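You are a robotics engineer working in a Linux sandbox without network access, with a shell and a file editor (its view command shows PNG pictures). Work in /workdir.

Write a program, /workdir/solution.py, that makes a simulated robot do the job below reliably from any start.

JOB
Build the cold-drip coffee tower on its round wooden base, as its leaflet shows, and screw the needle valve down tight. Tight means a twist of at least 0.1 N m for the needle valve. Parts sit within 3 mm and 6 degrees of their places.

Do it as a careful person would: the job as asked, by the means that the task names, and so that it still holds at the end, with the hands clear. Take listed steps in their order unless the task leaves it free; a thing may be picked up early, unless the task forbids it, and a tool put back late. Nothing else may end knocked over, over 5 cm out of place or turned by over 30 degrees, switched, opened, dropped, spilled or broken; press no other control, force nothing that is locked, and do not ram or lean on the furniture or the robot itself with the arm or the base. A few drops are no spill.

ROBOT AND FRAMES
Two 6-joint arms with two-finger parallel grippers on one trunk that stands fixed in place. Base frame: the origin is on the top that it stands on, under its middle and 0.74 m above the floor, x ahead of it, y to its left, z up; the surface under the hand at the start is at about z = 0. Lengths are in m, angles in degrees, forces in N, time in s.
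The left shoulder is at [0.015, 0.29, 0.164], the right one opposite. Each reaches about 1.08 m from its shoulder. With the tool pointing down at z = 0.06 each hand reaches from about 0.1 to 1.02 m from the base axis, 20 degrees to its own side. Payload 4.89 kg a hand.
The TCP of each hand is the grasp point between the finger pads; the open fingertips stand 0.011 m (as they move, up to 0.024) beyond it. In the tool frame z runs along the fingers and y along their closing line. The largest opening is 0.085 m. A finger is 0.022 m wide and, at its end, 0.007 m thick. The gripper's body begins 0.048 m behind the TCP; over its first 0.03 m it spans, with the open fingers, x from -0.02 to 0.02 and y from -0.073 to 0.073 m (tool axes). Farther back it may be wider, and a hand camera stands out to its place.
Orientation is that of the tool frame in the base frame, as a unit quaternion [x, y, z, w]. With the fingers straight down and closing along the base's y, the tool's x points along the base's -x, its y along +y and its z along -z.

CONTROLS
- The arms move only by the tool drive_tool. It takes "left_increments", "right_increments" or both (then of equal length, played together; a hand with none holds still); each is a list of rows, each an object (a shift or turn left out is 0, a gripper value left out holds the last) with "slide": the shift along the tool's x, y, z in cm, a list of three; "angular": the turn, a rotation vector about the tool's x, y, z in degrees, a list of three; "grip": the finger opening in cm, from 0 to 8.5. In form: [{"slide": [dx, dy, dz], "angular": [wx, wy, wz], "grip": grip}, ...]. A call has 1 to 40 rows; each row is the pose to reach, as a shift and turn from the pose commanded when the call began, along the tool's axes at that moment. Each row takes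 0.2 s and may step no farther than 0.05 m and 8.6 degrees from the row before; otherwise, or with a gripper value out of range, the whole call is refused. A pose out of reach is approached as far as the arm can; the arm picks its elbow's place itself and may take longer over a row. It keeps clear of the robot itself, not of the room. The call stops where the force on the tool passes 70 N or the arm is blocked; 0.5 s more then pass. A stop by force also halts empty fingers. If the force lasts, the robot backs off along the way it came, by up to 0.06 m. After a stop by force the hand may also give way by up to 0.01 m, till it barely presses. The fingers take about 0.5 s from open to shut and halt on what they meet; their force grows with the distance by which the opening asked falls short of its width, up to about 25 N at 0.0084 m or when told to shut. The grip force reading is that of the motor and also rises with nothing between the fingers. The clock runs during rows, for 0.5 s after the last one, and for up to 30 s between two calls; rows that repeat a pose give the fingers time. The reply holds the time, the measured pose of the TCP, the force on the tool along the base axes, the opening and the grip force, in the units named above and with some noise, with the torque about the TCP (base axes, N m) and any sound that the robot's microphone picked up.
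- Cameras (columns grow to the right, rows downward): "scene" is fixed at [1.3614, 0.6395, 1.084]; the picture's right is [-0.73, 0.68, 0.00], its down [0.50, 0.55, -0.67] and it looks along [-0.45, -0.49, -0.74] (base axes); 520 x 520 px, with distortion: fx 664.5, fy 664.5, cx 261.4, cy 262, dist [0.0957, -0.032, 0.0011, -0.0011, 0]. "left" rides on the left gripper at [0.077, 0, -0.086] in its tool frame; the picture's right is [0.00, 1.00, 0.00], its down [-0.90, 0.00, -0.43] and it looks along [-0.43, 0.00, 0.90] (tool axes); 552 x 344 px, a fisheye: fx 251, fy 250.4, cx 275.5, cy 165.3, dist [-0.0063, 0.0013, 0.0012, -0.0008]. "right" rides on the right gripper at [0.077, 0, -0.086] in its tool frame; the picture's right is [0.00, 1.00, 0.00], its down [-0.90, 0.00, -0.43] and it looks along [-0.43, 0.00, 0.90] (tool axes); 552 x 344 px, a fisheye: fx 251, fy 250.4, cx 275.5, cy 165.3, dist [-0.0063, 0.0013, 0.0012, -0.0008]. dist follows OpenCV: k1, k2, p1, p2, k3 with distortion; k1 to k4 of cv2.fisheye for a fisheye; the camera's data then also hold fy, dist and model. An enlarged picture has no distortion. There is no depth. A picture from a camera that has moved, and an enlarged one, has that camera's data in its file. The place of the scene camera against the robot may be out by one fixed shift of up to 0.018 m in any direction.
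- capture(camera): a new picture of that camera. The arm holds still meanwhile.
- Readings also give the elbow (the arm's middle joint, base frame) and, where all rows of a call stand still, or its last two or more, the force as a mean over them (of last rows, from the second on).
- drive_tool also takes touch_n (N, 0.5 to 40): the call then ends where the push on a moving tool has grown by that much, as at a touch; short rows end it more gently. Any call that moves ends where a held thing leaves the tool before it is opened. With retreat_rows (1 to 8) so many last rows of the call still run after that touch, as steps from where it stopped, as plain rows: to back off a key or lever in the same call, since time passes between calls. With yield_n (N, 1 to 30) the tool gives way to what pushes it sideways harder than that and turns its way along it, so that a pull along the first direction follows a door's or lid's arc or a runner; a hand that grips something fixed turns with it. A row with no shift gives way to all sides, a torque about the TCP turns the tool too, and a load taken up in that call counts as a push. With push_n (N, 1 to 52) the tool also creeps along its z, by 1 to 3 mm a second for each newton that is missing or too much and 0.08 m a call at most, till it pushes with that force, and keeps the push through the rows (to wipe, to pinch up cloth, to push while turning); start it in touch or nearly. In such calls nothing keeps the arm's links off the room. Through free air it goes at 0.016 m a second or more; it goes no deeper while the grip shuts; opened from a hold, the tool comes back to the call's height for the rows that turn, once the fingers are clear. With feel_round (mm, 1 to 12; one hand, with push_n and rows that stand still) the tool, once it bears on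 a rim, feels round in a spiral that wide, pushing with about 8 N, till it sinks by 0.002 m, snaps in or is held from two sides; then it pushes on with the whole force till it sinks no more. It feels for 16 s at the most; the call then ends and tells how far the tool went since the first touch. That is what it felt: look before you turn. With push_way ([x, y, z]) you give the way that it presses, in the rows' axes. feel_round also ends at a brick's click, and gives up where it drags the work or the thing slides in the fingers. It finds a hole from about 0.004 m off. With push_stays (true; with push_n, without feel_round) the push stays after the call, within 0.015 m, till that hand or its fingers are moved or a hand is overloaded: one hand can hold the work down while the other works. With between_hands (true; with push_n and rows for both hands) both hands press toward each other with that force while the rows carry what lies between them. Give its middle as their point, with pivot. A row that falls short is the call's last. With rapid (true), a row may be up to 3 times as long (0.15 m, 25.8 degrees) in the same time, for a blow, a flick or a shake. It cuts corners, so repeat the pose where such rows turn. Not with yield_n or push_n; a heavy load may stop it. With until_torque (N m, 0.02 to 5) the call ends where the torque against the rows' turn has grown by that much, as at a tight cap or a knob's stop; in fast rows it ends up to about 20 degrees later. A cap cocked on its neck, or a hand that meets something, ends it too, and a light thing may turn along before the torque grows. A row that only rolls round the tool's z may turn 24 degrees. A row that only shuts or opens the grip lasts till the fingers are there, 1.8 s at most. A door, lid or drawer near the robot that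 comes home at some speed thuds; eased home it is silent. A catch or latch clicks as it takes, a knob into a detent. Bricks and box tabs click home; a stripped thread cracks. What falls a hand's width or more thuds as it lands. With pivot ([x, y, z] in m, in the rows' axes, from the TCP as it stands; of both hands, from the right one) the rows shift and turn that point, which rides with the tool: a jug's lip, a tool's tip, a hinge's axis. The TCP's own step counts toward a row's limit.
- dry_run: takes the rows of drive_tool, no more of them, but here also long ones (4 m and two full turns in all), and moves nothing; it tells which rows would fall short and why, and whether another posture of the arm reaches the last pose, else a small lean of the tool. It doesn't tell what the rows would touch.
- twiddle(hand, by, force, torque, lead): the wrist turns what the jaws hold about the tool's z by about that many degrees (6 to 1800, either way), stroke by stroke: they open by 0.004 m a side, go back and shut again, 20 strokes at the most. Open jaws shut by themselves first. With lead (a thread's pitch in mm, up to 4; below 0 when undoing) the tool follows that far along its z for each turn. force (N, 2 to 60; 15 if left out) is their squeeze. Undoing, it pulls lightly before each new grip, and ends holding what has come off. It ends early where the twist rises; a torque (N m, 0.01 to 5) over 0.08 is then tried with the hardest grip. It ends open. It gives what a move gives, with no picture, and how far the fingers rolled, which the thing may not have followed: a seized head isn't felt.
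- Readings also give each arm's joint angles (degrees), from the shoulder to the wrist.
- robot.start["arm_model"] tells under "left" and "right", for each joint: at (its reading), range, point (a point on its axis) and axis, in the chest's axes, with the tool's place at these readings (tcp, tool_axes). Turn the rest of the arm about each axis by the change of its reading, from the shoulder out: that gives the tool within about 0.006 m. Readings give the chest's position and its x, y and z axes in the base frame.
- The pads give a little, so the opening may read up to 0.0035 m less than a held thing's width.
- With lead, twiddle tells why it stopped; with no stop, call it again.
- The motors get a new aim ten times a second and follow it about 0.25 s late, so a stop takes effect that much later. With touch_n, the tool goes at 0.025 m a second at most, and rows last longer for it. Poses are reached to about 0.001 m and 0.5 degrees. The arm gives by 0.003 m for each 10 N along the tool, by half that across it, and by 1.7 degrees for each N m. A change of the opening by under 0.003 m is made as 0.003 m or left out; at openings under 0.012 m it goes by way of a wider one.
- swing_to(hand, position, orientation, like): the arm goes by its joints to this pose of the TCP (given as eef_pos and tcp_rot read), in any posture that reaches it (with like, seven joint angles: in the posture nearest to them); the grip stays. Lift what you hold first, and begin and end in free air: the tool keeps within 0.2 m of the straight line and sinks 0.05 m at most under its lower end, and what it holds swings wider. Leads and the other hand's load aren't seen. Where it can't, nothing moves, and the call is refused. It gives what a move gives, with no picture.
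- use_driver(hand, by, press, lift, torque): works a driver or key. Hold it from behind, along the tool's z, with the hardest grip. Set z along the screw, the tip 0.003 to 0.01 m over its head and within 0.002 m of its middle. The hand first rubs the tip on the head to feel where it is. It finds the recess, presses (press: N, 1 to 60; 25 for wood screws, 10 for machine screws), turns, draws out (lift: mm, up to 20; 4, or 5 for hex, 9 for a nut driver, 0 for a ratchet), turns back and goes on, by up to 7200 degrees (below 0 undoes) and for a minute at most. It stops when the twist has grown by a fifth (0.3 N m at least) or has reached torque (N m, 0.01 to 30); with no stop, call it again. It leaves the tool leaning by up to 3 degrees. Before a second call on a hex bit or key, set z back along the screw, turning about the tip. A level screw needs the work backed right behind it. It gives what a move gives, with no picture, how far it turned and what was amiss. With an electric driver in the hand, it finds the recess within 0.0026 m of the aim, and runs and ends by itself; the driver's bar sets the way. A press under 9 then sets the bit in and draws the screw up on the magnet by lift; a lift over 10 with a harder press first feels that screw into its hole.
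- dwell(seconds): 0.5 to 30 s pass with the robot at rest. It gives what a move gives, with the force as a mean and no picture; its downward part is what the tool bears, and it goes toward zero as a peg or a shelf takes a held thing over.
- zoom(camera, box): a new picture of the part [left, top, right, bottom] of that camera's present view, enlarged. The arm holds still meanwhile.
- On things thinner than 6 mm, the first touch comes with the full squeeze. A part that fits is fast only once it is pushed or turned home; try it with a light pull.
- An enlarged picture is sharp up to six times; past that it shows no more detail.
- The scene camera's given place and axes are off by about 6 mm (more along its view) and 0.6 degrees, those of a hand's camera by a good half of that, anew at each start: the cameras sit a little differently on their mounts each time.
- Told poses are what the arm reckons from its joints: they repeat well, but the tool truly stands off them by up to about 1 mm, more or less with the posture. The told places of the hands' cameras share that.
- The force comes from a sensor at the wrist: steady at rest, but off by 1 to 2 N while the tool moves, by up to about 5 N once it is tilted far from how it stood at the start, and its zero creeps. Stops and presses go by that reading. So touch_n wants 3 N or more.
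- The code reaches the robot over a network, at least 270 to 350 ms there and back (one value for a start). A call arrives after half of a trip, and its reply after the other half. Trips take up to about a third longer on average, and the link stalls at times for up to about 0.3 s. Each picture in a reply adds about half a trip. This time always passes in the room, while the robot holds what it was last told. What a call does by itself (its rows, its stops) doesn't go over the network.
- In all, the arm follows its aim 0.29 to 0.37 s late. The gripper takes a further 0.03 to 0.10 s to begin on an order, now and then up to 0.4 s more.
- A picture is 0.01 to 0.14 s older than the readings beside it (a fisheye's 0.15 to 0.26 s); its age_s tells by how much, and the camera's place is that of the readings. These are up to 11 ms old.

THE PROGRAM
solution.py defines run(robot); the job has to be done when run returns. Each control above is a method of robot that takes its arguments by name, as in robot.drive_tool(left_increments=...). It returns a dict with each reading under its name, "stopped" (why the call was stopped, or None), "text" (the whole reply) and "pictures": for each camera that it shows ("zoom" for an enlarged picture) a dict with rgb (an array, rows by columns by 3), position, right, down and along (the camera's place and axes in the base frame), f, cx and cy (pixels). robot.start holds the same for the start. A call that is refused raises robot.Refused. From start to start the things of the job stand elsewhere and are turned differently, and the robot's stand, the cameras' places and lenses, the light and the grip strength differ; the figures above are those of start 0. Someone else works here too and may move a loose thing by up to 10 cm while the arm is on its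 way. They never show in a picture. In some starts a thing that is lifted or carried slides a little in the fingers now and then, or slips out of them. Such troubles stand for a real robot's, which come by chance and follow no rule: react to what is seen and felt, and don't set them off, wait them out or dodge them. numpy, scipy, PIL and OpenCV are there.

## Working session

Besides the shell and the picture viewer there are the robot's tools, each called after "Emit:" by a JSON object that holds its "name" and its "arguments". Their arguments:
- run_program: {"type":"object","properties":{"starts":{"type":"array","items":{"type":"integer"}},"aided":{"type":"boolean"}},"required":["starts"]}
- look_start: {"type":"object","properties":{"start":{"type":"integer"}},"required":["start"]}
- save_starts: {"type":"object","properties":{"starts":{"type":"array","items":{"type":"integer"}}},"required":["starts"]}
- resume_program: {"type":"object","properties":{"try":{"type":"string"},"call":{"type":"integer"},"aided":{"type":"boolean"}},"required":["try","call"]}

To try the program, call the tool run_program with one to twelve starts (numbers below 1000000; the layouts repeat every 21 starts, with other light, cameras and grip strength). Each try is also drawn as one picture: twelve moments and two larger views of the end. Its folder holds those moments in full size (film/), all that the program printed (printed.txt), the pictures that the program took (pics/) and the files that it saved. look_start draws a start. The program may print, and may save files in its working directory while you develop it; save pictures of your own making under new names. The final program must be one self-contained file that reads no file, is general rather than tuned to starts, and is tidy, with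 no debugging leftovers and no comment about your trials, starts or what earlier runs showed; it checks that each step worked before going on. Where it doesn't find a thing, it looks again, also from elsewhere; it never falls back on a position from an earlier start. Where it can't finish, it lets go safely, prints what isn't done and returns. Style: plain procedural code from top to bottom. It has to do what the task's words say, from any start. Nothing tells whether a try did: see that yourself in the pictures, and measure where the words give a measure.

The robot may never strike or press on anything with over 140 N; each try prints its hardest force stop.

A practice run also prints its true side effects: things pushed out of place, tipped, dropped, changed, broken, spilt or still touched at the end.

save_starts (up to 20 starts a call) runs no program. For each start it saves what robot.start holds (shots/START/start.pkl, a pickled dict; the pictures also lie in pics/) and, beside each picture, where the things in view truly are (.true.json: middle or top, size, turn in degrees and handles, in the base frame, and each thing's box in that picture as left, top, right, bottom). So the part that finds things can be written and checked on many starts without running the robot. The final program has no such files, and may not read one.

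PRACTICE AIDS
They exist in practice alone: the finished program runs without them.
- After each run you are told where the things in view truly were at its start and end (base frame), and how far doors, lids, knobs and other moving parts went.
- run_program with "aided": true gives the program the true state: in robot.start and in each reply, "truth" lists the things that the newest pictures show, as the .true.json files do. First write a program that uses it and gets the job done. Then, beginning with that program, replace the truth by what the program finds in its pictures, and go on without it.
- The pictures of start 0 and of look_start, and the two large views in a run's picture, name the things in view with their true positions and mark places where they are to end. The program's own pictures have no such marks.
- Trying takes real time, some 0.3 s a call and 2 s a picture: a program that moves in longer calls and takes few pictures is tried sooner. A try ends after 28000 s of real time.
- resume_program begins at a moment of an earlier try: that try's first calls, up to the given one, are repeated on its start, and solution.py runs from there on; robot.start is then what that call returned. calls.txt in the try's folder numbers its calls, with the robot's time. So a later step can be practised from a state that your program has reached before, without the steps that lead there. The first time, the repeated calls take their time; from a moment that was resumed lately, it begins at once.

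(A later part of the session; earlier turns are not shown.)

```bash
cd /workdir && cat src/a_head.py src/b_arm.py src/c_parts.py src/d_room.py
```

```text
import contextlib

import cv2
import numpy as np
from scipy import ndimage
from scipy.optimize import least_squares
from scipy.sparse.csgraph import dijkstra
from scipy.spatial.transform import Rotation

MM = 0.001
UP = np.array([0.0, 0.0, 1.0])
SIDE = {"left": 1.0, "right": -1.0}
OTHER = {"left": "right", "right": "left"}


class Trouble(Exception):
    """A step cannot be finished."""


# ---------------------------------------------------------------- the arms

JOINT_LIMITS = np.array([[-100, 100], [-60, 105], [14, 155], [-60, 265], [15, 165], [-172, 172]], float)
CAMERA_IN_TOOL = np.array([0.077, 0.0, -0.086])


def tool_axes(heading, lean):
    """Tool orientations with a level closing line: the camera stands opposite to the heading,
    and the fingers lean toward the heading (degrees)."""
    heading, lean = np.broadcast_arrays(heading, lean)
    angles = np.stack([heading, 180.0 - lean], -1)
    return Rotation.from_euler("ZY", angles, degrees=True).as_matrix()


def joints_for(hand, p, axes):
    """Joint angles (degrees) for TCP poses, elbow up; NaN where a pose is out of reach."""
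    p, axes = np.atleast_2d(p), np.reshape(axes, (-1, 3, 3))
    s, x, z = SIDE[hand], axes[:, :, 0], axes[:, :, 2]
    d = p - 0.242 * z - [0.06, 0.42 * s, 0.164]
    turn = np.arctan2(d[:, 1], d[:, 0]) + s * np.arcsin(np.minimum(0.134 / np.hypot(d[:, 0], d[:, 1]), 1))
    out = np.c_[np.cos(turn), np.sin(turn), 0 * turn]
    pitch = np.arctan2(-(z * out).sum(1), -z[:, 2])
    link = np.cos(pitch)[:, None] * out - np.sin(pitch)[:, None] * UP
    r, h = ((d - 0.1 * link) * out).sum(1), (d - 0.1 * link)[:, 2]
    bend = np.arccos(np.clip((r * r + h * h - 0.425**2 - 0.392**2) / (2 * 0.425 * 0.392), -1, 1))
    lift = np.arctan2(r, h) - np.arctan2(0.392 * np.sin(bend), 0.425 + 0.392 * np.cos(bend))
    swing = np.pi / 2 + np.arcsin(np.clip(s * (z * np.cross(UP, out)).sum(1), -1, 1))
    roll = -s * np.arctan2((np.cross(-link, x) * z).sum(1), (-link * x).sum(1))
    q = np.degrees(np.c_[-s * turn, lift, bend, lift + bend - pitch, swing, roll])
    q[:, 3] = (q[:, 3] + 76) % 360 - 76
    q[((q < JOINT_LIMITS[:, 0]) | (q > JOINT_LIMITS[:, 1])).any(1)] = np.nan
    return q


def arm_at(hand, q):
    """TCP places, tool axes, and the balls (middles, radii) that wrap the arm's links."""
    s, a = SIDE[hand], np.radians(np.atleast_2d(q))[:, :, None]
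    out = np.cos(a[:, 0]) * [1, 0, 0] - s * np.sin(a[:, 0]) * [0, 1, 0]
    inward = -s * np.cross(UP, out)
    foot = np.array([0.06, 0.42 * s, 0.164]) + 0.007 * inward
    elbow = foot + 0.425 * (np.sin(a[:, 1]) * out + np.cos(a[:, 1]) * UP)
    wrist = elbow + 0.392 * (np.sin(a[:, 1] + a[:, 2]) * out + np.cos(a[:, 1] + a[:, 2]) * UP)
    pitch = a[:, 1] + a[:, 2] - a[:, 3]
    link = np.cos(pitch) * out - np.sin(pitch) * UP
    z = -np.sin(a[:, 4]) * (np.sin(pitch) * out + np.cos(pitch) * UP) + np.cos(a[:, 4]) * inward
    x = -np.cos(a[:, 5]) * link + s * np.sin(a[:, 5]) * np.cross(z, link)
    second = wrist + 0.127 * inward
    third = second + 0.1 * link
    tubes = [(0.6 * elbow + 0.4 * foot + 0.131 * inward, elbow + 0.131 * inward, np.linspace(0.075, 0.088, 6)),
             (elbow + 0.1 * inward, elbow + 0.03 * inward, np.linspace(0.08, 0.065, 3)),
             (elbow, wrist, np.interp(np.linspace(0, 392, 28), [73, 102, 116, 275, 350, 392], [62, 45, 39, 39, 55, 66]) * MM),
             (wrist + 0.025 * inward, second, np.linspace(0.06, 0.046, 6)),
             (second - 0.02 * link, third, np.full(6, 0.046)),
             (third - 0.02 * z, third + 0.12 * z, np.linspace(0.048, 0.042, 8))]
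    middles = [u[:, None] + (v - u)[:, None] * np.linspace(0, 1, len(r))[:, None] for u, v, r in tubes]
    radii = np.concatenate([r for _, _, r in tubes])
    return third + 0.242 * z, np.stack([x, np.cross(z, x), z], -1), np.concatenate(middles, 1), radii


def fingertip(opening):
    """How far the fingertips stand beyond the TCP."""
    return np.sqrt(0.0575**2 - (opening / 2 - 0.0057)**2) - 0.033


def gripper_balls(opening):
    """Balls (x, y, z, radius in the tool frame) that wrap the fingers, the gripper's body and the camera."""
    y, tip = opening / 2, fingertip(opening)
    swing = np.arctan2(0.037, 0.044) - np.arcsin((y - 0.0057) / 0.0575)
    knuckle = np.array([0.0306 + 0.0317 * np.cos(swing - 0.119), -0.0835 + 0.0317 * np.sin(swing - 0.119)])
    side = [(x, y + 0.004, tip - d, 0.004) for x in (-0.007, 0, 0.007) for d in (0.004, 0.012, 0.02, 0.028, 0.036)]
    side += [(x, y + d, tip, 0) for x in (-0.011, 0.011) for d in (0, 0.007)]
    for x in (-1, 1):
        side += [(0.002 * x, y + 0.008, tip - 0.022, 0.006), (0.004 * x, y + 0.011, tip - 0.034, 0.008)]
        for t in (0, 0.5, 1):
            side.append((0.012 * x, (1 - t) * (y + 0.0075) + t * 0.0132, (1 - t) * (tip - 0.0445) - t * 0.0775, 0.008))
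        for t in (0, 0.33, 0.67, 1):
            side.append((0.004 * x, *((1 - t) * np.array([y + 0.0255, tip - 0.051]) + t * knuckle), 0.011))
    side += [(0, 0.016, -0.069, 0.021), (0, 0.035, -0.085, 0.018), (0.083, 0.009, -0.1, 0.024)]
    side = np.array(side)
    body = [(0, 0, -0.097, 0.037), (0, 0, -0.12, 0.039), (0.055, 0, -0.115, 0.02)]
    body += [(-0.05, 0, z, 0.02) for z in (-0.069, -0.085, -0.1)]
    return np.vstack([side, side * [1, -1, 1, 1], body])


# ---------------------------------------------------------------- the parts

# Each part is turned from a profile: (radius, height) in mm, from its foot up the outside and down the inside.
# The socket is the mouth of the needle's hole in the rack.
PROFILES = {
    "base": [(0, 0), (68.5, 0), (70, 1.5), (70, 18.5), (68.5, 20), (38.3, 20), (36.8, 18.5), (36.8, 17), (0, 17)],
    "ring": [(24.5, 0), (66.5, 0), (68, 1.5), (68, 18.5), (66.5, 20), (24.5, 20), (23.2, 18.5), (23.2, 1.5)],
    "post": [(0, 0), (4, 0), (5, 1), (5, 9.5), (6.5, 9.5), (7.5, 10.5), (7.5, 103.5), (6.5, 104.5), (5, 104.5), (5, 113), (4, 114), (0, 114)],
    "carafe": [(0, 0), (33, 0), (36, 3), (36, 23), (23, 55), (23, 72), (20, 72), (20, 55), (33, 23), (33, 3), (0, 3)],
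    "funnel": [(3.7, 0), (17.2, 0), (19.2, 2), (19.2, 7), (27, 7), (27, 16), (26, 17), (7.5, 13), (3.7, 7)],
    "chamber": [(2, 0), (20.7, 0), (22.25, 1.5), (22.25, 28), (27.5, 28), (27.5, 66), (25, 66), (25, 34), (19.7, 28), (19.7, 2.5), (2, 2.5)],
    "filter": [(0, 0), (17.5, 0), (18.5, 1), (18.5, 3.5), (17.8, 4.2), (2, 4.2), (2, 42), (6.5, 42), (6.5, 52.5), (5, 54), (0, 54)],
    "sieve": [(0, 0), (23, 0), (24.5, 1.5), (24.5, 5), (27.5, 5), (27.5, 8), (27, 8.5), (6, 8.5), (6, 20.5), (4.5, 22), (0, 22)],
    "finial": [(0, 0), (4, 0), (5, 1), (5, 10), (8, 10), (9, 11), (9, 22), (7.4, 25.5), (0, 27)],
    "vessel": [(3, 0), (20.7, 0), (22.25, 1.5), (22.25, 24.4), (29.5, 24.4), (29.5, 77), (27, 77), (27, 30), (19.7, 24), (19.7, 3), (7.5, 3), (7.5, 16), (6.5, 16), (3, 13)],
    "lid": [(3.8, 0), (24.8, 0), (26.3, 1.5), (26.3, 6), (29.3, 6), (29.3, 15.5), (27.8, 17), (5.3, 17), (3.8, 15.5)],
    "needle": [(0, 0), (1.6, 0), (3, 1.4), (3, 77), (10.8, 77), (10.8, 89), (9.8, 89.7), (0, 89.7)],
    "socket": [(0, 0), (3.7, 0), (3.7, 0.1), (0, 0.1)],
}
# The corners of each profile that show as edges even where they are not its outline.
CREASES = {"base": [4, 5, 7], "ring": [4, 5, 6], "post": [9, 10], "carafe": [5, 6], "funnel": [], "chamber": [5, 6], "filter": [7, 9],
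           "sieve": [7, 8], "finial": [1, 4, 7], "vessel": [5, 6, 11, 13], "lid": [6, 7, 8], "needle": [6], "socket": [2]}
# The three post holes of the base and of a ring, in the part's frame.
HOLES = 0.054 * np.array([[np.cos(a), np.sin(a), 0] for a in np.radians([0, 120, 240])])
HOLE_RADIUS = 0.0056
GLASS = ("carafe", "chamber", "vessel")


def distance_table(profile):
    """The signed distance to a profile for each half millimetre of radius and height, from 10 mm under its foot."""
    inside = np.zeros((540, 340), np.uint8)
    cv2.fillPoly(inside, [np.round((np.array(profile) + [0, 10]) * 64).astype(np.int32)], 1, shift=4)
    return np.float32(ndimage.distance_transform_edt(1 - inside) - ndimage.distance_transform_edt(inside))[::2, ::2] / 4 * MM


DISTANCES = {kind: distance_table(profile) for kind, profile in PROFILES.items()}
RADIUS = {kind: max(r for r, _ in profile) * MM for kind, profile in PROFILES.items()}
HEIGHT = {kind: max(z for _, z in profile) * MM for kind, profile in PROFILES.items()}

# Where on a part (radius, height) its colour shows, and the limits of that colour against the table's:
# the logarithms of brightness, of red over green and of green over blue.
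WHITE = ((0.0, 1.0), (-0.14, 0.06), (-0.15, 0.1))
COLOURS = {
    "base": ((20, 17), ((-0.4, 0.8), (-0.14, 0.4), (0.05, 0.6))), "ring": ((40, 20), ((-1.0, 0.35), (0.04, 0.6), (0.0, 0.6))),
    "post": ((3, 95), ((-1.0, 0.6), (-0.1, 0.5), (0.15, 1.3))), "carafe": ((14, 40), ((-0.2, 0.5), (-0.1, 0.03), (-0.08, 0.06))),
    "funnel": ((18, 14), WHITE), "chamber": ((14, 40), ((-0.8, 0.25), (0.05, 0.5), (0.14, 1.3))),
    "filter": ((11, 4), WHITE), "sieve": ((21, 8), ((-0.2, 0.9), *WHITE[1:])),
    "finial": ((4, 20), ((-0.8, 0.4), (-0.12, 0.4), (0.55, 3.0))), "vessel": ((17, 45), ((-0.7, 0.3), (-0.5, -0.04), (-0.5, -0.03))),
    "lid": ((17, 17), ((0.0, 0.8), (-0.14, 0.3), (-0.04, 0.45))), "needle": ((6, 90), ((-0.8, 0.4), (-0.12, 0.4), (0.4, 3.0))),
}
COUNTS = {"base": 1, "ring": 2, "carafe": 1, "funnel": 1, "chamber": 1, "filter": 1, "sieve": 1, "vessel": 1, "lid": 1, "finial": 3}
# The rack's size, the places of the posts and of the needle in it, and how high their feet stand there.
RACK = np.array([0.092, 0.214, 0.0225])
RACK_PLACES = [("post", -0.023, 0.042 * k, 0.013) for k in range(-2, 3)] + [("post", 0.023, 0.042, 0.013), ("needle", 0.023, 0.084, 0.0058)]
LEAFLET_HEIGHT, LEAFLET_LEAN, LEAFLET_FOOT = 0.259, 0.149, 0.195
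RADIUS["leaflet"], HEIGHT["leaflet"] = 0.21, LEAFLET_HEIGHT
# The least share of a part's edges that must agree with a picture.
LEAST = {"base": 0.4, "ring": 0.38, "post": 0.35, "carafe": 0.42, "funnel": 0.5, "chamber": 0.36, "filter": 0.42, "sieve": 0.4,
         "finial": 0.42, "vessel": 0.36, "lid": 0.4, "needle": 0.38, "socket": 0.42}
# Parts that may lie on their side: the height of the foot's middle then, and how the axis rises (degrees).
LYING = {"finial": (0.009, 0), "post": (0.0075, 0), "needle": (0.003, 6), "filter": (0.0178, -13.5),
         "vessel": (0.0295, 0), "chamber": (0.0275, 0), "carafe": (0.036, 0)}
# Where a part is pinched: its width there, the lowest height on its axis that the pads cover, the lowest height
# that a pad's corner may reach, and how much higher it can still be held (all in mm).
GRIPS = {"carafe": (46, 56.5, 0, 6), "funnel": (54, 6.5, 2, 3.5), "post": (15, 80, 0, 10), "ring": (47.5, 3, 2.5, 4), "chamber": (55, 45, 0, 10),
         "filter": (13, 42, 0, 3), "sieve": (12, 10, 10, 2.5), "finial": (18, 12, 11.7, 2.5), "vessel": (59, 55, 0, 11),
         "lid": (58.6, 7.2, 2, 2), "needle": (22, 78, 78, 2), "base": (33, 3, 2.5, 4)}
# The order of the leaflet: what comes next, the height of its foot over the base's foot, and how deep it goes in (mm).
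STEPS = [("carafe", 17, 3), ("funnel", 82, 7), *[("post", 10.5, 9.5)] * 3, ("ring", 115, 9.5), ("chamber", 107, 28), ("filter", 111, 62),
         ("sieve", 168, 5), *[("post", 125.5, 9.5)] * 3, ("ring", 230, 9.5), *[("finial", 240, 10)] * 3, ("vessel", 225.6, 24.4),
         ("lid", 296.6, 6), ("needle", 238.4, 75.5)]
# Parts that may be let go some way (mm) over their seats, since they slide home by themselves.
SHORTS = {"filter": (0, 7, 14, 21), "finial": (0, 4), "post": (0, 4)}

# ---------------------------------------------------------------- keeping clear

ARMS_APART = 0.005
JOINT_WEIGHTS = np.array([1.0, 1.0, 0.7, 0.4, 0.4, 0.2])


def turned(angle):
    """The turn about the vertical by so many degrees."""
    return Rotation.from_euler("z", angle, degrees=True).as_matrix()


def hypot(a, b):
    return np.sqrt(a * a + b * b)


def own_places(thing, points):
    """The x, y and z of points in a thing's own frame."""
    turned_back = np.float32(thing["axes"].T) @ np.float32(points).reshape(-1, 3).T
    return (turned_back - np.float32(thing["foot"] @ thing["axes"])[:, None]).reshape(3, *points.shape[:-1])


def leaflet_gap(leaflet, points):
    """Distance to the wedge that a standing leaflet and its props fill."""
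    x, y, z = own_places(leaflet, points)
    z, across = z - (LEAFLET_HEIGHT + 0.006), np.inf
    for foot in (LEAFLET_LEAN, LEAFLET_LEAN - LEAFLET_FOOT):
        out, down = np.float32([foot, -LEAFLET_HEIGHT] / hypot(foot, LEAFLET_HEIGHT))
        along = np.maximum(x * out + z * down, 0)
        across = np.minimum(across, hypot(x - along * out, z - along * down))
    depth = -z / LEAFLET_HEIGHT
    outside = (x > depth * LEAFLET_LEAN) | (x < depth * (LEAFLET_LEAN - LEAFLET_FOOT))
    return hypot(outside * across, np.maximum(abs(y) - RADIUS["leaflet"], 0))


def thing_gap(thing, points):
    """Distance to a part, or to a block such as the rack."""
    x, y, z = own_places(thing, points)
    if "block" in thing:
        beyond = np.array([abs(v) - float(size) / 2 for v, size in zip((x, y, z - float(thing["block"][2]) / 2), thing["block"])])
        return np.sqrt((beyond.clip(0)**2).sum(0)) + np.minimum(beyond.max(0), 0)
    table = DISTANCES[thing["kind"]]
    r, z = hypot(x, y) * 2000, z * 2000 + 20
    column, row = np.minimum(r, table.shape[1] - 1), np.clip(z, 0, table.shape[0] - 1)
    return table.take(np.int32(row + 0.5) * table.shape[1] + np.int32(column + 0.5)) + hypot(r - column, z - row) * (0.8 / 2000)


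def held_balls(kind, foot, axes):
    """Points (as balls of no radius) on the outside of a part that has this pose in the tool frame."""
    profile, points = np.array(PROFILES[kind]) * MM, []
    for a, b in zip(profile, profile[1:]):
        if b[1] > a[1] + 0.003 or a[1] == b[1] == 0:
            for r, z in np.linspace(b, a, 1 if a[1] == b[1] else 2 + int((b[1] - a[1]) / 0.022)):
                around = np.linspace(0, 2 * np.pi, int(np.clip(r / 0.002, 5, 24)), endpoint=False)
                points.append(np.c_[r * np.cos(around), r * np.sin(around), z + 0 * around])
    points = np.vstack(points) @ axes.T + foot
    return np.c_[points, np.zeros(len(points))]


def balls_gap(things, points, radii):
    """For each pose, the least distance from its balls to the things that are anywhere near."""
    least, points, radii = np.full(len(points), 1.0), np.float32(points), np.float32(radii)
    spots = np.ascontiguousarray(points[:, ::3].transpose(1, 0, 2))
    low, high = spots.min(0) - radii.max() - 0.045, spots.max(0) + radii.max() + 0.045
    for thing in things:
        size = np.array(thing["block"]) if "block" in thing else np.array([2 * RADIUS[thing["kind"]]] * 2 + [HEIGHT[thing["kind"]]])
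        middle, half = thing["foot"] + thing["axes"][:, 2] * size[2] / 2, abs(thing["axes"]) @ size / 2
        near = np.flatnonzero(((middle + half > low) & (middle - half < high)).all(1))
        if len(near):
            gap = leaflet_gap if thing.get("kind") == "leaflet" else thing_gap
            least[near] = np.minimum(least[near], (gap(thing, points[near]) - radii).min(1))
    return least


def is_held(job, thing):
    return any(thing is held for held in job["held"].values())


def parking(hand):
    """The pose in which a hand is out of the other's way."""
    return np.array([0.42, 0.62 * SIDE[hand], 0.46]), tool_axes(0, 0)


def body_of(hand, q, balls):
    """For each posture, the middles and radii of the balls round an arm's links and then round its hand."""
    p, axes, links, radii = arm_at(hand, q)
    return np.concatenate([links, p[:, None] + balls[:, :3] @ axes.transpose(0, 2, 1)], 1), np.r_[radii, balls[:, 3]]


def gap_between(ours, theirs, stride=1):
    """The distance from each of our bodies to the first of theirs."""
    a, b = np.float32(ours[0][:, ::stride]), np.float32(theirs[0][0, ::stride])
    apart = np.sqrt(abs((a**2).sum(-1)[..., None] - 2 * a @ b.T + (b**2).sum(1)))
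    return ((apart - np.float32(theirs[1][::stride])).min(2) - ours[1][::stride]).min(1)


def clearances(job, hand, q, balls, skip=(), parked=True):
    """For each posture: the arm's and the hand's distance to everything, and the hand's to the table."""
    body = body_of(hand, q, balls)
    links, radii, tool = body[0][:, :-len(balls)], body[1][:-len(balls)], body[0][:, -len(balls):]
    things = [t for t in job["things"] + job["blocks"] + job["fences"] if not (is_held(job, t) or t.get("lost") or any(t is s for s in skip))]
    arm = np.min([balls_gap(things, links[:, 24:], radii[24:]), balls_gap(job["leaflets"], links, radii), (links[..., 2] - radii).min(1)], 0)
    near = np.minimum(balls_gap(things, tool, balls[:, 3]), balls_gap(job["leaflets"], tool[:, ::3], balls[::3, 3]) - 0.005)
    other = OTHER[hand]
    theirs = body_of(other, joints_for(other, *parking(other)) if parked else posture(job, other), hand_balls(job, other))
    arm = np.minimum(arm, gap_between(body, theirs, 5) - 0.05 if parked else gap_between(body, theirs) - ARMS_APART)
    return arm, near, (tool[..., 2] - balls[:, 3]).min(1)


def hand_balls(job, hand, opening=None):
    """Balls round the hand and what it holds."""
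    balls = gripper_balls(job["now"][hand + "_grip_width"] if opening is None else opening)
    held = job["held"][hand]
    return balls if held is None else np.vstack([balls, held_balls(held["kind"], *held["in_hand"])])


def posture(job, hand):
    return np.delete(np.array(job["now"][hand + "_joint angles"], float), 2)


def between(a, b, step=2.0):
    """Postures along the straight way from one to another."""
    count = int(np.max(abs(b - a) * [1.5, 1.5, 1, 0.6, 0.6, 0.25]) / step) + 2
    return a + (b - a) * np.linspace(0, 1, count)[:, None]


def shortest_way(nodes, is_clear):
    """A way from the first posture to the second over clear steps between near ones, or None."""
    cost = np.linalg.norm((nodes[:, None] - nodes) * JOINT_WEIGHTS, axis=-1) + 1
    near = cost <= np.sort(cost, 1)[:, min(12, len(nodes) - 1), None]
    cost, passed = cost * (near | near.T), set()
    for _ in range(150):
        before, way = dijkstra(cost, indices=1, return_predecessors=True)[1], [0]
        if before[0] < 0:
            return None
        while way[-1] != 1:
            way.append(before[way[-1]])
        for a, b in zip(way, way[1:]):
            if (a, b) not in passed and not is_clear(nodes[a], nodes[b]):
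                cost[a, b] = cost[b, a] = 0
                break
            passed.add((a, b))
        else:
            route = [0]
            while route[-1] != 1:
                ahead = way[way.index(route[-1]) + 1:]
                route.append(next(k for k in ahead[::-1] if k == ahead[0] or is_clear(nodes[route[-1]], nodes[k])))
            return list(nodes[route])
    return None


def find_route(job, hand, goal, balls):
    """Postures to pass through on a clear way to the goal, or None. The margin grows with the distance from both ends."""
    ends, random = np.array([posture(job, hand), goal]), np.random.default_rng(0)
    at_ends = np.min(clearances(job, hand, ends, balls, parked=False), 0)

    def spare(q):
        away = np.linalg.norm((q[:, None] - ends) * JOINT_WEIGHTS, axis=-1)
        needed = np.minimum(margin, (at_ends - 0.002 + margin / 20 * away).min(1))
        return np.min(clearances(job, hand, q, balls, parked=False), 0) - needed

    def is_clear(a, b):
        return spare(between(a, b)).min() >= 0

    for margin, spread in ((0.03, 0.7), (0.03, 1.5), (0.02, 1.0), (0.012, 0.7), (0.012, 2.0)) if at_ends[1] > -0.003 else ():
        if is_clear(*ends):
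            return list(ends)
        share = np.r_[random.uniform(0, 1, 120), np.arange(100) % 2][:, None]
        sizes = spread * np.r_[np.ones(120), np.geomspace(0.08, 1, 100)][:, None]
        nodes = ends[0] + share * (goal - ends[0]) + sizes * random.normal([0, -14, 0, -8, 0, 0], [4, 8, 10, 14, 7, 20], (220, 6))
        nodes = np.clip(nodes, JOINT_LIMITS[:, 0] + [1, 1, 4, 1, 8, 1], JOINT_LIMITS[:, 1] - [1, 1, 1, 1, 8, 1])
        route = shortest_way(np.vstack([ends, nodes[spare(nodes) > 0.002]]), is_clear)
        if route is not None:
            return route
    return None
```

```bash
cd /workdir && cat src/e_move.py src/f_sight.py src/g_look.py
```

```text
# ---------------------------------------------------------------- moving

def ask(job, control, **arguments):
    """Call one of the robot's controls, keep its readings, and follow what the hands hold."""
    try:
        reply = getattr(job["robot"], control)(**arguments)
    except job["robot"].Refused as refusal:
        raise Trouble(f"the robot has refused a call: {refusal}")
    job["now"].update({k: v for k, v in reply.items() if k.startswith(("left_", "right_", "time"))})
    for hand, held in job["held"].items():
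        if held is not None:
            p, axes = tcp(job, hand)
            held["foot"], held["axes"] = p + axes @ held["in_hand"][0], axes @ held["in_hand"][1]
            if job["now"][hand + "_grip_width"] < 0.6 * GRIPS[held["kind"]][0] * MM or "left the tool" in (reply["stopped"] or ""):
                held["lost"], job["held"][hand], job["aim"][hand] = True, None, (p, axes)
                raise Trouble(f"the {held['kind']} has slipped out of the fingers")
    return reply


def tcp(job, hand):
    """The measured place and axes of a hand."""
    now = job["now"]
    return np.array(now[hand + "_eef_pos"]), Rotation.from_quat(now[hand + "_tcp_rot"]).as_matrix()


def angle_between(a, b):
    """The angle (degrees) between two orientations."""
    return np.degrees(np.arccos(np.clip((np.sum(a * b, (-2, -1)) - 1) / 2, -1, 1)))


def play(job, hand, poses, grip=None, **options):
    """Drive through TCP poses, one row each; ends early where the robot stops."""
    for first in range(0, len(poses), 40):
        p0, axes0 = job["aim"][hand]
        rows = [{"slide": (100 * (p - p0) @ axes0).tolist(),
                 "angular": Rotation.from_matrix(axes0.T @ axes).as_rotvec(degrees=True).tolist()}
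                for p, axes in poses[first:first + 40]]
        if grip is not None:
            rows[0]["grip"] = float(np.clip(100 * grip, 0, 8.5))
        reply = ask(job, "drive_tool", **{hand + "_increments": rows}, **options)
        job["aim"][hand] = poses[first:first + 40][-1]
        if "out of reach" in reply["text"]:
            reply["stopped"] = reply["stopped"] or "out of reach"
        if reply["stopped"] or "push_n" in options or "yield_n" in options:
            job["aim"][hand] = tcp(job, hand)
            if reply["stopped"]:
                break
    return reply


def straight(start, goal, step=0.03):
    """TCP poses along a straight line, the start left out."""
    (p0, axes0), (p1, axes1) = start, goal
    turn = Rotation.from_matrix(axes0.T @ axes1).as_rotvec()
    count = int(max(np.linalg.norm(p1 - p0) / step, np.degrees(np.linalg.norm(turn)) / 7) + 0.999) or 1
    return [(p0 + (p1 - p0) * t, axes0 @ Rotation.from_rotvec(turn * t).as_matrix()) for t in np.arange(1, count + 1) / count]


def slide(job, hand, p, axes=None, step=0.03, rest=0, **options):
    """Move the TCP in a straight line."""
    poses = straight(job["aim"][hand], (np.array(p, float), job["aim"][hand][1] if axes is None else axes), step)
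    return play(job, hand, poses + poses[-1:] * rest, **options)


def set_grip(job, hand, opening):
    return play(job, hand, [job["aim"][hand]], grip=opening)


def travel(job, hand, p, axes, grip=None):
    """Take a hand to a pose by a way that is clear of everything known."""
    goal, job["goal"] = joints_for(hand, p, axes)[0], (hand, p, axes)
    balls = hand_balls(job, hand)
    if grip is not None:
        balls = np.vstack([balls, gripper_balls(grip)])
    route = None if np.isnan(goal).any() else find_route(job, hand, goal, balls)
    if route is None:
        raise Trouble(f"no clear way for the {hand} hand")
    q = np.vstack([between(a, b, 0.1) for a, b in zip(route, route[1:])])
    places, turns = arm_at(hand, q)[:2]
    length = np.r_[0, np.cumsum(np.maximum(np.linalg.norm(np.diff(places, axis=0), axis=1) / 0.042,
                                           angle_between(turns[1:], turns[:-1]) / 7.4))]
    count = int(length[-1]) + 2
    pace = np.cumsum(np.r_[0.6, np.ones(count - 2), 0.4])
    picks = np.searchsorted(length, pace / pace[-1] * length[-1])[:-1]
    reply = play(job, hand, [(places[k], turns[k]) for k in picks] + [(np.array(p, float), axes)] * 2, grip=grip)
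    if reply["stopped"]:
        raise Trouble(f"the {hand} arm was stopped on its way")
    job["aim"][hand] = tcp(job, hand)


# ---------------------------------------------------------------- seeing

CAMERA_AXES = np.array([[0.0, 1.0, 0.0], [-0.902, 0.0, -0.4317], [-0.4317, 0.0, 0.902]]).T
SLOPE_UNITS = 64


def develop(shot, hand=None, pose=None, opening=None):
    """A picture with its camera and its colour gradients."""
    smooth = cv2.GaussianBlur(shot["rgb"].astype(np.float32), (0, 0), 1.0)
    picture = {"rgb": np.uint8(smooth + 0.5), "hand": hand, "tool": pose, "opening": opening, "f": shot["f"], "centre": np.array([shot["cx"], shot["cy"]]),
               "told": (np.array(shot["position"]), np.array([shot["right"], shot["down"], shot["along"]]).T),
               "slopes": [np.int16(cv2.Sobel(smooth, -1, *way) * SLOPE_UNITS / 8) for way in ((1, 0), (0, 1))]}
    picture["eye"], picture["axes"] = picture["told"]
    return picture


def remount(picture, mount):
    """Correct a picture's camera by a shift and a turn in the camera's own axes."""
    eye, axes = picture["told"]
    picture["eye"], picture["axes"] = eye + axes @ mount[:3], axes @ Rotation.from_rotvec(mount[3:]).as_matrix()


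def pixels(picture, points):
    seen = (points - picture["eye"]) @ picture["axes"]
    return picture["f"] * seen[..., :2] / np.maximum(seen[..., 2:], 0.01) + picture["centre"]


def in_frame(picture, uv, margin=3):
    (height, width), u, v = picture["rgb"].shape[:2], uv[..., 0], uv[..., 1]
    return (u > margin) & (v > margin) & (u < width - margin - 1) & (v < height - margin - 1)


def on_level(picture, uv, height):
    """Where the rays through these pixels meet a level plane."""
    rays = np.concatenate([(uv - picture["centre"]) / picture["f"], np.ones_like(uv[..., :1])], -1) @ picture["axes"].T
    return picture["eye"] + rays * (height - picture["eye"][2]) / np.minimum(rays[..., 2:], -0.1)


def sample(image, uv):
    """An image's values at a table of pixel places."""
    return np.float32(cv2.remap(image, uv.astype(np.float32), None, cv2.INTER_LINEAR, borderMode=cv2.BORDER_REPLICATE))


def leaflet_outline(spacing):
    """Points and directions along the border of a leaflet's face."""
    corners = np.array([[0, -1, 1], [0, 1, 1], [1, 1, 0], [1, -1, 0]]) * [LEAFLET_LEAN, RADIUS["leaflet"], LEAFLET_HEIGHT]
    count = int(0.3 / spacing)
    sides = np.repeat(np.roll(corners, -1, 0) - corners, count, 0)
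    points = np.repeat(corners, count, 0) + sides * np.tile(np.linspace(0.03, 0.97, count), 4)[:, None]
    return points, sides / np.linalg.norm(sides, axis=1)[:, None]


def outline(thing, eye, spacing):
    """Points and directions along a thing's edges as seen from the eye, all in the thing's own frame."""
    kind = thing["kind"]
    if kind == "leaflet":
        return leaflet_outline(spacing)
    profile, points, ways = np.array(PROFILES[kind]) * MM, [], []
    rises, off_axis, bearing = np.roll(profile, -1, 0) - profile, max(np.hypot(*eye[:2]), 1e-6), np.arctan2(eye[1], eye[0])

    def circle(r):
        return np.linspace(0, 2 * np.pi, int(np.clip(2 * np.pi * np.sqrt(r * 0.012) / spacing, 6, 200)), endpoint=False)

    def add_arc(x, y, r, z, a):
        points.append(np.c_[x + r * np.cos(a), y + r * np.sin(a), z + 0 * a])
        ways.append(np.c_[-np.sin(a), np.cos(a), 0 * a])

    for x, y, _ in HOLES if thing.get("holes") else []:
        add_arc(x, y, HOLE_RADIUS, HEIGHT[kind] - 0.0007, circle(HOLE_RADIUS))
    for k, ((r, z), before, after) in enumerate(zip(profile, np.roll(rises, 1, 0), rises)):
        if r == 0:
            continue
        a = circle(r)
        facing = [rise[1] * (off_axis * np.cos(a - bearing) - r) > rise[0] * (eye[2] - z) for rise in (before, after)]
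        if k in CREASES[kind]:
            add_arc(0, 0, r, z, a)
        elif before[0] * after[1] > before[1] * after[0]:
            add_arc(0, 0, r, z, a[facing[0] != facing[1]])
        cosine = (r + after[0] / after[1] * (eye[2] - z)) / off_axis if after[1] > 0.002 else 1
        if abs(cosine) < 1:
            count = int(np.hypot(*after) * off_axis / np.linalg.norm(eye) / spacing + 0.5)
            radii, heights = ((r, z) + after * (np.arange(count)[:, None] + 0.5) / max(count, 1)).T
            for a in bearing + np.arccos(cosine) * np.array([-1, 1]):
                points.append(np.c_[radii * np.cos(a), radii * np.sin(a), heights])
                ways.append(np.tile([after[0] * np.cos(a), after[0] * np.sin(a), after[1]] / np.hypot(*after), (count, 1)))
    points, ways = np.vstack(points), np.vstack(ways)
    toward = (eye - points) / np.linalg.norm(eye - points, axis=1)[:, None]
    rays = points[:, None] + toward[:, None] * np.geomspace(0.0015, 0.11, 28)[:, None]
    shown = thing_gap({"kind": kind, "foot": np.zeros(3), "axes": np.eye(3)}, rays).min(1) > -0.0006
    return points[shown], ways[shown]


def hidden(picture, points, others):
    """Which points lie behind the camera's own hand or behind other things."""
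    toward = picture["eye"] - points
    toward /= np.linalg.norm(toward, axis=1)[:, None]
    behind = np.zeros(len(points), bool)
    if picture["hand"]:
        balls = gripper_balls(picture["opening"])
        balls = balls[(balls[:, 2] > -0.085) & (balls[:, 3] > 0)]
        middles = (balls[:, :3] @ picture["tool"][1].T + picture["tool"][0])[None] - points[:, None]
        along = np.maximum(np.einsum("nki,ni->nk", middles, toward), 0)
        behind = (np.linalg.norm(middles - along[..., None] * toward[:, None], axis=-1) < balls[:, 3] + 0.001).any(1)
    for other in others:
        height, radius = (other["block"][2], np.hypot(*other["block"][:2]) / 2) if "block" in other else (HEIGHT[other["kind"]], RADIUS[other["kind"]])
        middle, size = other["foot"] + other["axes"][:, 2] * height / 2, np.hypot(radius, height / 2)
        along = ((middle - points) * toward).sum(1)
        near = (np.linalg.norm(middle - points - along[:, None] * toward, axis=1) < size) & (along > -size) & ~behind
        if near.any():
            steps = np.maximum(along[near, None] + np.linspace(-size, size, 48), 0.002)
            behind[near] = thing_gap(other, points[near, None] + steps[..., None] * toward[near, None]).min(1) < 0.0002
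    return behind


def seen_edges(picture, thing, others=(), count=6.0):
    """The points of a part's edges that show in a picture (in the part's frame), their pixels and their normals."""
    spacing = count * np.linalg.norm(picture["eye"] - thing["foot"]) / picture["f"]
    own, ways = outline(thing, (picture["eye"] - thing["foot"]) @ thing["axes"], max(min(spacing, RADIUS[thing["kind"]] / 6), 0.0008))
    points = own @ thing["axes"].T + thing["foot"]
    uv = pixels(picture, points)
    along = pixels(picture, points + 0.0005 * ways @ thing["axes"].T) - uv
    shown = in_frame(picture, uv) & ~hidden(picture, points, others)
    normals = along[:, ::-1] * [1, -1] / np.maximum(np.linalg.norm(along, axis=1), 1e-9)[:, None]
    return own[shown], uv[shown], normals[shown], shown.mean()


def edge_strengths(picture, uv, normals, reach):
    """How clearly an edge crosses each normal at each pixel along it, and by what fraction of a pixel it lies off."""
    places = uv[:, None] + normals[:, None] * np.arange(-reach - 1, reach + 2)[:, None]
    sideways = 1.5 * normals[:, None, ::-1] * [1, -1]
    du, dv = (sum(sample(slope, places + k * sideways) for k in (-1, 0, 1)) / (3 * SLOPE_UNITS) for slope in picture["slopes"])
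    nu, nv = normals[:, 0, None, None], normals[:, 1, None, None]
    across, along = np.linalg.norm(du * nu + dv * nv, axis=-1), np.linalg.norm(du * nv - dv * nu, axis=-1)
    before, here, after = across[:, :-2], across[:, 1:-1], across[:, 2:]
    clear = np.maximum(here - 1.5 * along[:, 1:-1], 0) * (here > before) * (here >= after)
    return clear**2 / (clear**2 + 3.0**2) * (0.7 + 0.3 * clear / (clear + 15)), 0.5 * (after - before) / np.maximum(2 * here - before - after, 1e-6)


def middle_of(thing):
    return thing["foot"] + thing["axes"][:, 2] * HEIGHT[thing["kind"]] / 2


def shifted(thing, change):
    """A part moved by a shift and by a turn about its middle."""
    half = np.array([0, 0, HEIGHT[thing["kind"]] / 2])
    axes = Rotation.from_rotvec(change[3:]).as_matrix() @ thing["axes"]
    return {**thing, "foot": thing["foot"] + thing["axes"] @ half + change[:3] - axes @ half, "axes": axes}


def fit(picture, thing, freedom, others=()):
    """The pose in which a part's edges agree best with a picture. The rows of freedom are its likely changes of pose.
    The result also tells the share of the edges that agree and the share that is in view."""
    random, state, width = np.random.default_rng(0), np.zeros(len(freedom)), 1.0
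    near = max(1.2, 0.0004 * picture["f"] / np.linalg.norm(picture["eye"] - middle_of(thing)))
    for search in (True, True, False, False):
        guess = shifted(thing, state @ freedom)
        own, uv, normals, in_view = seen_edges(picture, guess, others)
        if len(uv) < 12:
            return {**thing, "agree": 0.0, "in_view": 0.0, "matches": None}
        moved = [shifted(thing, (state + 0.01 * unit) @ freedom) for unit in np.eye(len(freedom))]
        slopes = np.array([((pixels(picture, own @ m["axes"].T + m["foot"]) - uv) * normals).sum(1) / 0.01 for m in moved])
        sway = np.sqrt((slopes**2).sum(0).mean())
        reach = int(np.clip(4 * sway * width, 5, 90)) if search else int(3.5 * near)
        strengths, fractions = edge_strengths(picture, uv, normals, reach)
        rows, steps = np.arange(len(uv)), np.arange(-reach, reach + 1)
        if search:
            change, spread = np.zeros(len(state)), np.eye(len(state)) * (1.3 * width)**2
            for blur in np.geomspace(max(0.2 * sway * width, near), near, 5):
                bell = -0.5 * (np.arange(-int(1.5 * blur), int(1.5 * blur) + 1)[None] / blur)**2
                table = np.pad(ndimage.grey_dilation(strengths, structure=bell, mode="constant").clip(0), ((0, 0), (1, 1)))
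                tries = np.vstack([change, random.multivariate_normal(change, spread, 1500)])
                columns = np.clip((tries @ slopes + reach + 1.5).astype(int), 0, 2 * reach + 2)
                merit = table[rows, columns].mean(1) - 0.004 * ((state + tries)**2).sum(1)
                best = tries[np.argsort(-merit)[:40]]
                change, spread = best[0], 1.5 * (best - best[0]).T @ (best - best[0]) / 40
            state, width = state + change, max(0.25, np.sqrt(np.trace(spread)))
        else:
            nearest = (strengths * np.exp(-0.5 * (steps / near / 1.25)**2)).argmax(1)
            offsets, trust = steps[nearest] + fractions[rows, nearest].clip(-0.5, 0.5), strengths[rows, nearest]
            change = np.zeros(len(state))
            for _ in range(4):
                weights = trust * np.exp(-0.5 * ((offsets - change @ slopes) / near)**2)
                change = np.linalg.solve(slopes * weights @ slopes.T + 6 * np.eye(len(state)), slopes * weights @ offsets - 6 * state)
            state = state + change
    matches = (own, uv + normals * offsets[:, None], normals, weights)
    return {**shifted(thing, state @ freedom), "agree": weights.mean(), "in_view": in_view, "matches": matches}


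def loose(flat=0.0, up=0.0, tilt=0.0, spin=0.0):
    """Freedom to shift (mm) and to turn (degrees) in the base frame."""
    amounts = np.array([flat * MM, flat * MM, up * MM, *np.radians([tilt, tilt, spin])])
    return np.diag(amounts)[amounts > 0]


def edge_maps(picture, blur):
    """For eight directions: how near each pixel lies to a clear edge with that normal, in hundredths."""
    du, dv = np.float32(picture["slopes"]) / SLOPE_UNITS
    a, b = (du * du - dv * dv).sum(-1), 2 * (du * dv).sum(-1)
    size, angle = np.hypot(a, b), np.arctan2(b, a) / 2
    grid, step = np.stack(np.meshgrid(*map(np.arange, size.shape[::-1])), -1), np.stack([np.cos(angle), np.sin(angle)], -1)
    clear = size / (size + 3.0**2) * (size >= sample(size, grid + step)) * (size >= sample(size, grid - step))
    maps = []
    for k in range(8):
        fitting = (clear * np.maximum(np.cos(2 * angle - k * np.pi / 4), 0)**2).astype(np.float32)
        spread = [share * cv2.dilate(fitting, cv2.getStructuringElement(cv2.MORPH_ELLIPSE, (2 * round(far * blur) + 1,) * 2))
                  for far, share in ((0.5, 1.0), (1.0, 0.65), (1.5, 0.3))]
        spread = np.max(spread, 0)
        maps.append(np.pad(spread - 0.7 * cv2.blur(spread, (int(12 * blur),) * 2), 1, constant_values=0.1))
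    return np.int8(np.round(100 * np.array(maps)))


def scan(picture, model, places, step):
    """How well a part's edges would agree with a picture at each of many places of its foot."""
    if "maps" not in picture:
        picture["maps"] = edge_maps(picture, step * picture["f"] / np.linalg.norm(picture["eye"] - places.mean(0)))
    scores, limits = np.zeros(len(places)), np.array(picture["maps"].shape[:0:-1]) - 1
    _, tiles = np.unique((places[:, :2] // max(0.07, RADIUS[model["kind"]])) @ [1, 100], return_inverse=True)
    for tile in range(tiles.max(initial=-1) + 1):
        members = np.flatnonzero(tiles == tile)
        middle = places[members].mean(0)
        points, ways = outline(model, (picture["eye"] - middle) @ model["axes"], RADIUS[model["kind"]]**0.5 / 40)
        keep = np.linspace(0, len(points) - 1, min(len(points), 48)).astype(int)
        points, ways = points[keep] @ model["axes"].T, ways[keep] @ model["axes"].T
        along = pixels(picture, middle + points + 0.0005 * ways) - pixels(picture, middle + points)
        bins = np.round(np.arctan2(along[:, 1], along[:, 0]) / np.pi * 8 + 4).astype(int) % 8
        feet, points = (np.float32(v @ picture["axes"]).T for v in (places[members] - picture["eye"], points))
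        scale = np.float32(picture["f"]) / (feet[2, :, None] + points[2])
        u, v = (((feet[k, :, None] + points[k]) * scale + float(picture["centre"][k] + 1.5)).clip(0, int(limits[k])).astype(np.int32) for k in (0, 1))
        scores[members] = picture["maps"][bins, v, u].mean(1) / 100
    return scores


def peaks(places, scores, apart, count):
    """The best places, no two of them close together."""
    found, scores = [], scores.copy()
    while len(found) < count and scores.max(initial=0) > 0.15:
        found.append(scores.argmax())
        scores[np.linalg.norm(places - places[found[-1]], axis=1) < apart] = 0
    return found


def look(job, hand, target, radius):
    """An enlarged picture from a hand's camera, round a point."""
    lens, (p, axes) = job["robot"].start["pictures"][hand], tcp(job, hand)
    seen = (target - p - axes @ CAMERA_IN_TOOL) @ axes @ CAMERA_AXES
    off_axis = np.hypot(*seen[:2]) + 1e-9
    middle = lens["f"] * np.arctan2(off_axis, seen[2]) * seen[:2] / off_axis + [lens["cx"], lens["cy"]]
    size = np.array(lens["rgb"].shape[1::-1])
    half = np.clip(lens["f"] * np.arctan(radius / np.linalg.norm(seen)), 40, [215, size[1] / 2])
    middle = np.clip(middle, half, size - half)
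    reply = ask(job, "zoom", camera=hand, box=[*(middle - half).tolist(), *(middle + half).tolist()])
    picture = develop(reply["pictures"]["zoom"], hand, tcp(job, hand), job["now"][hand + "_grip_width"])
    remount(picture, job["mount"][hand])
    return picture
```

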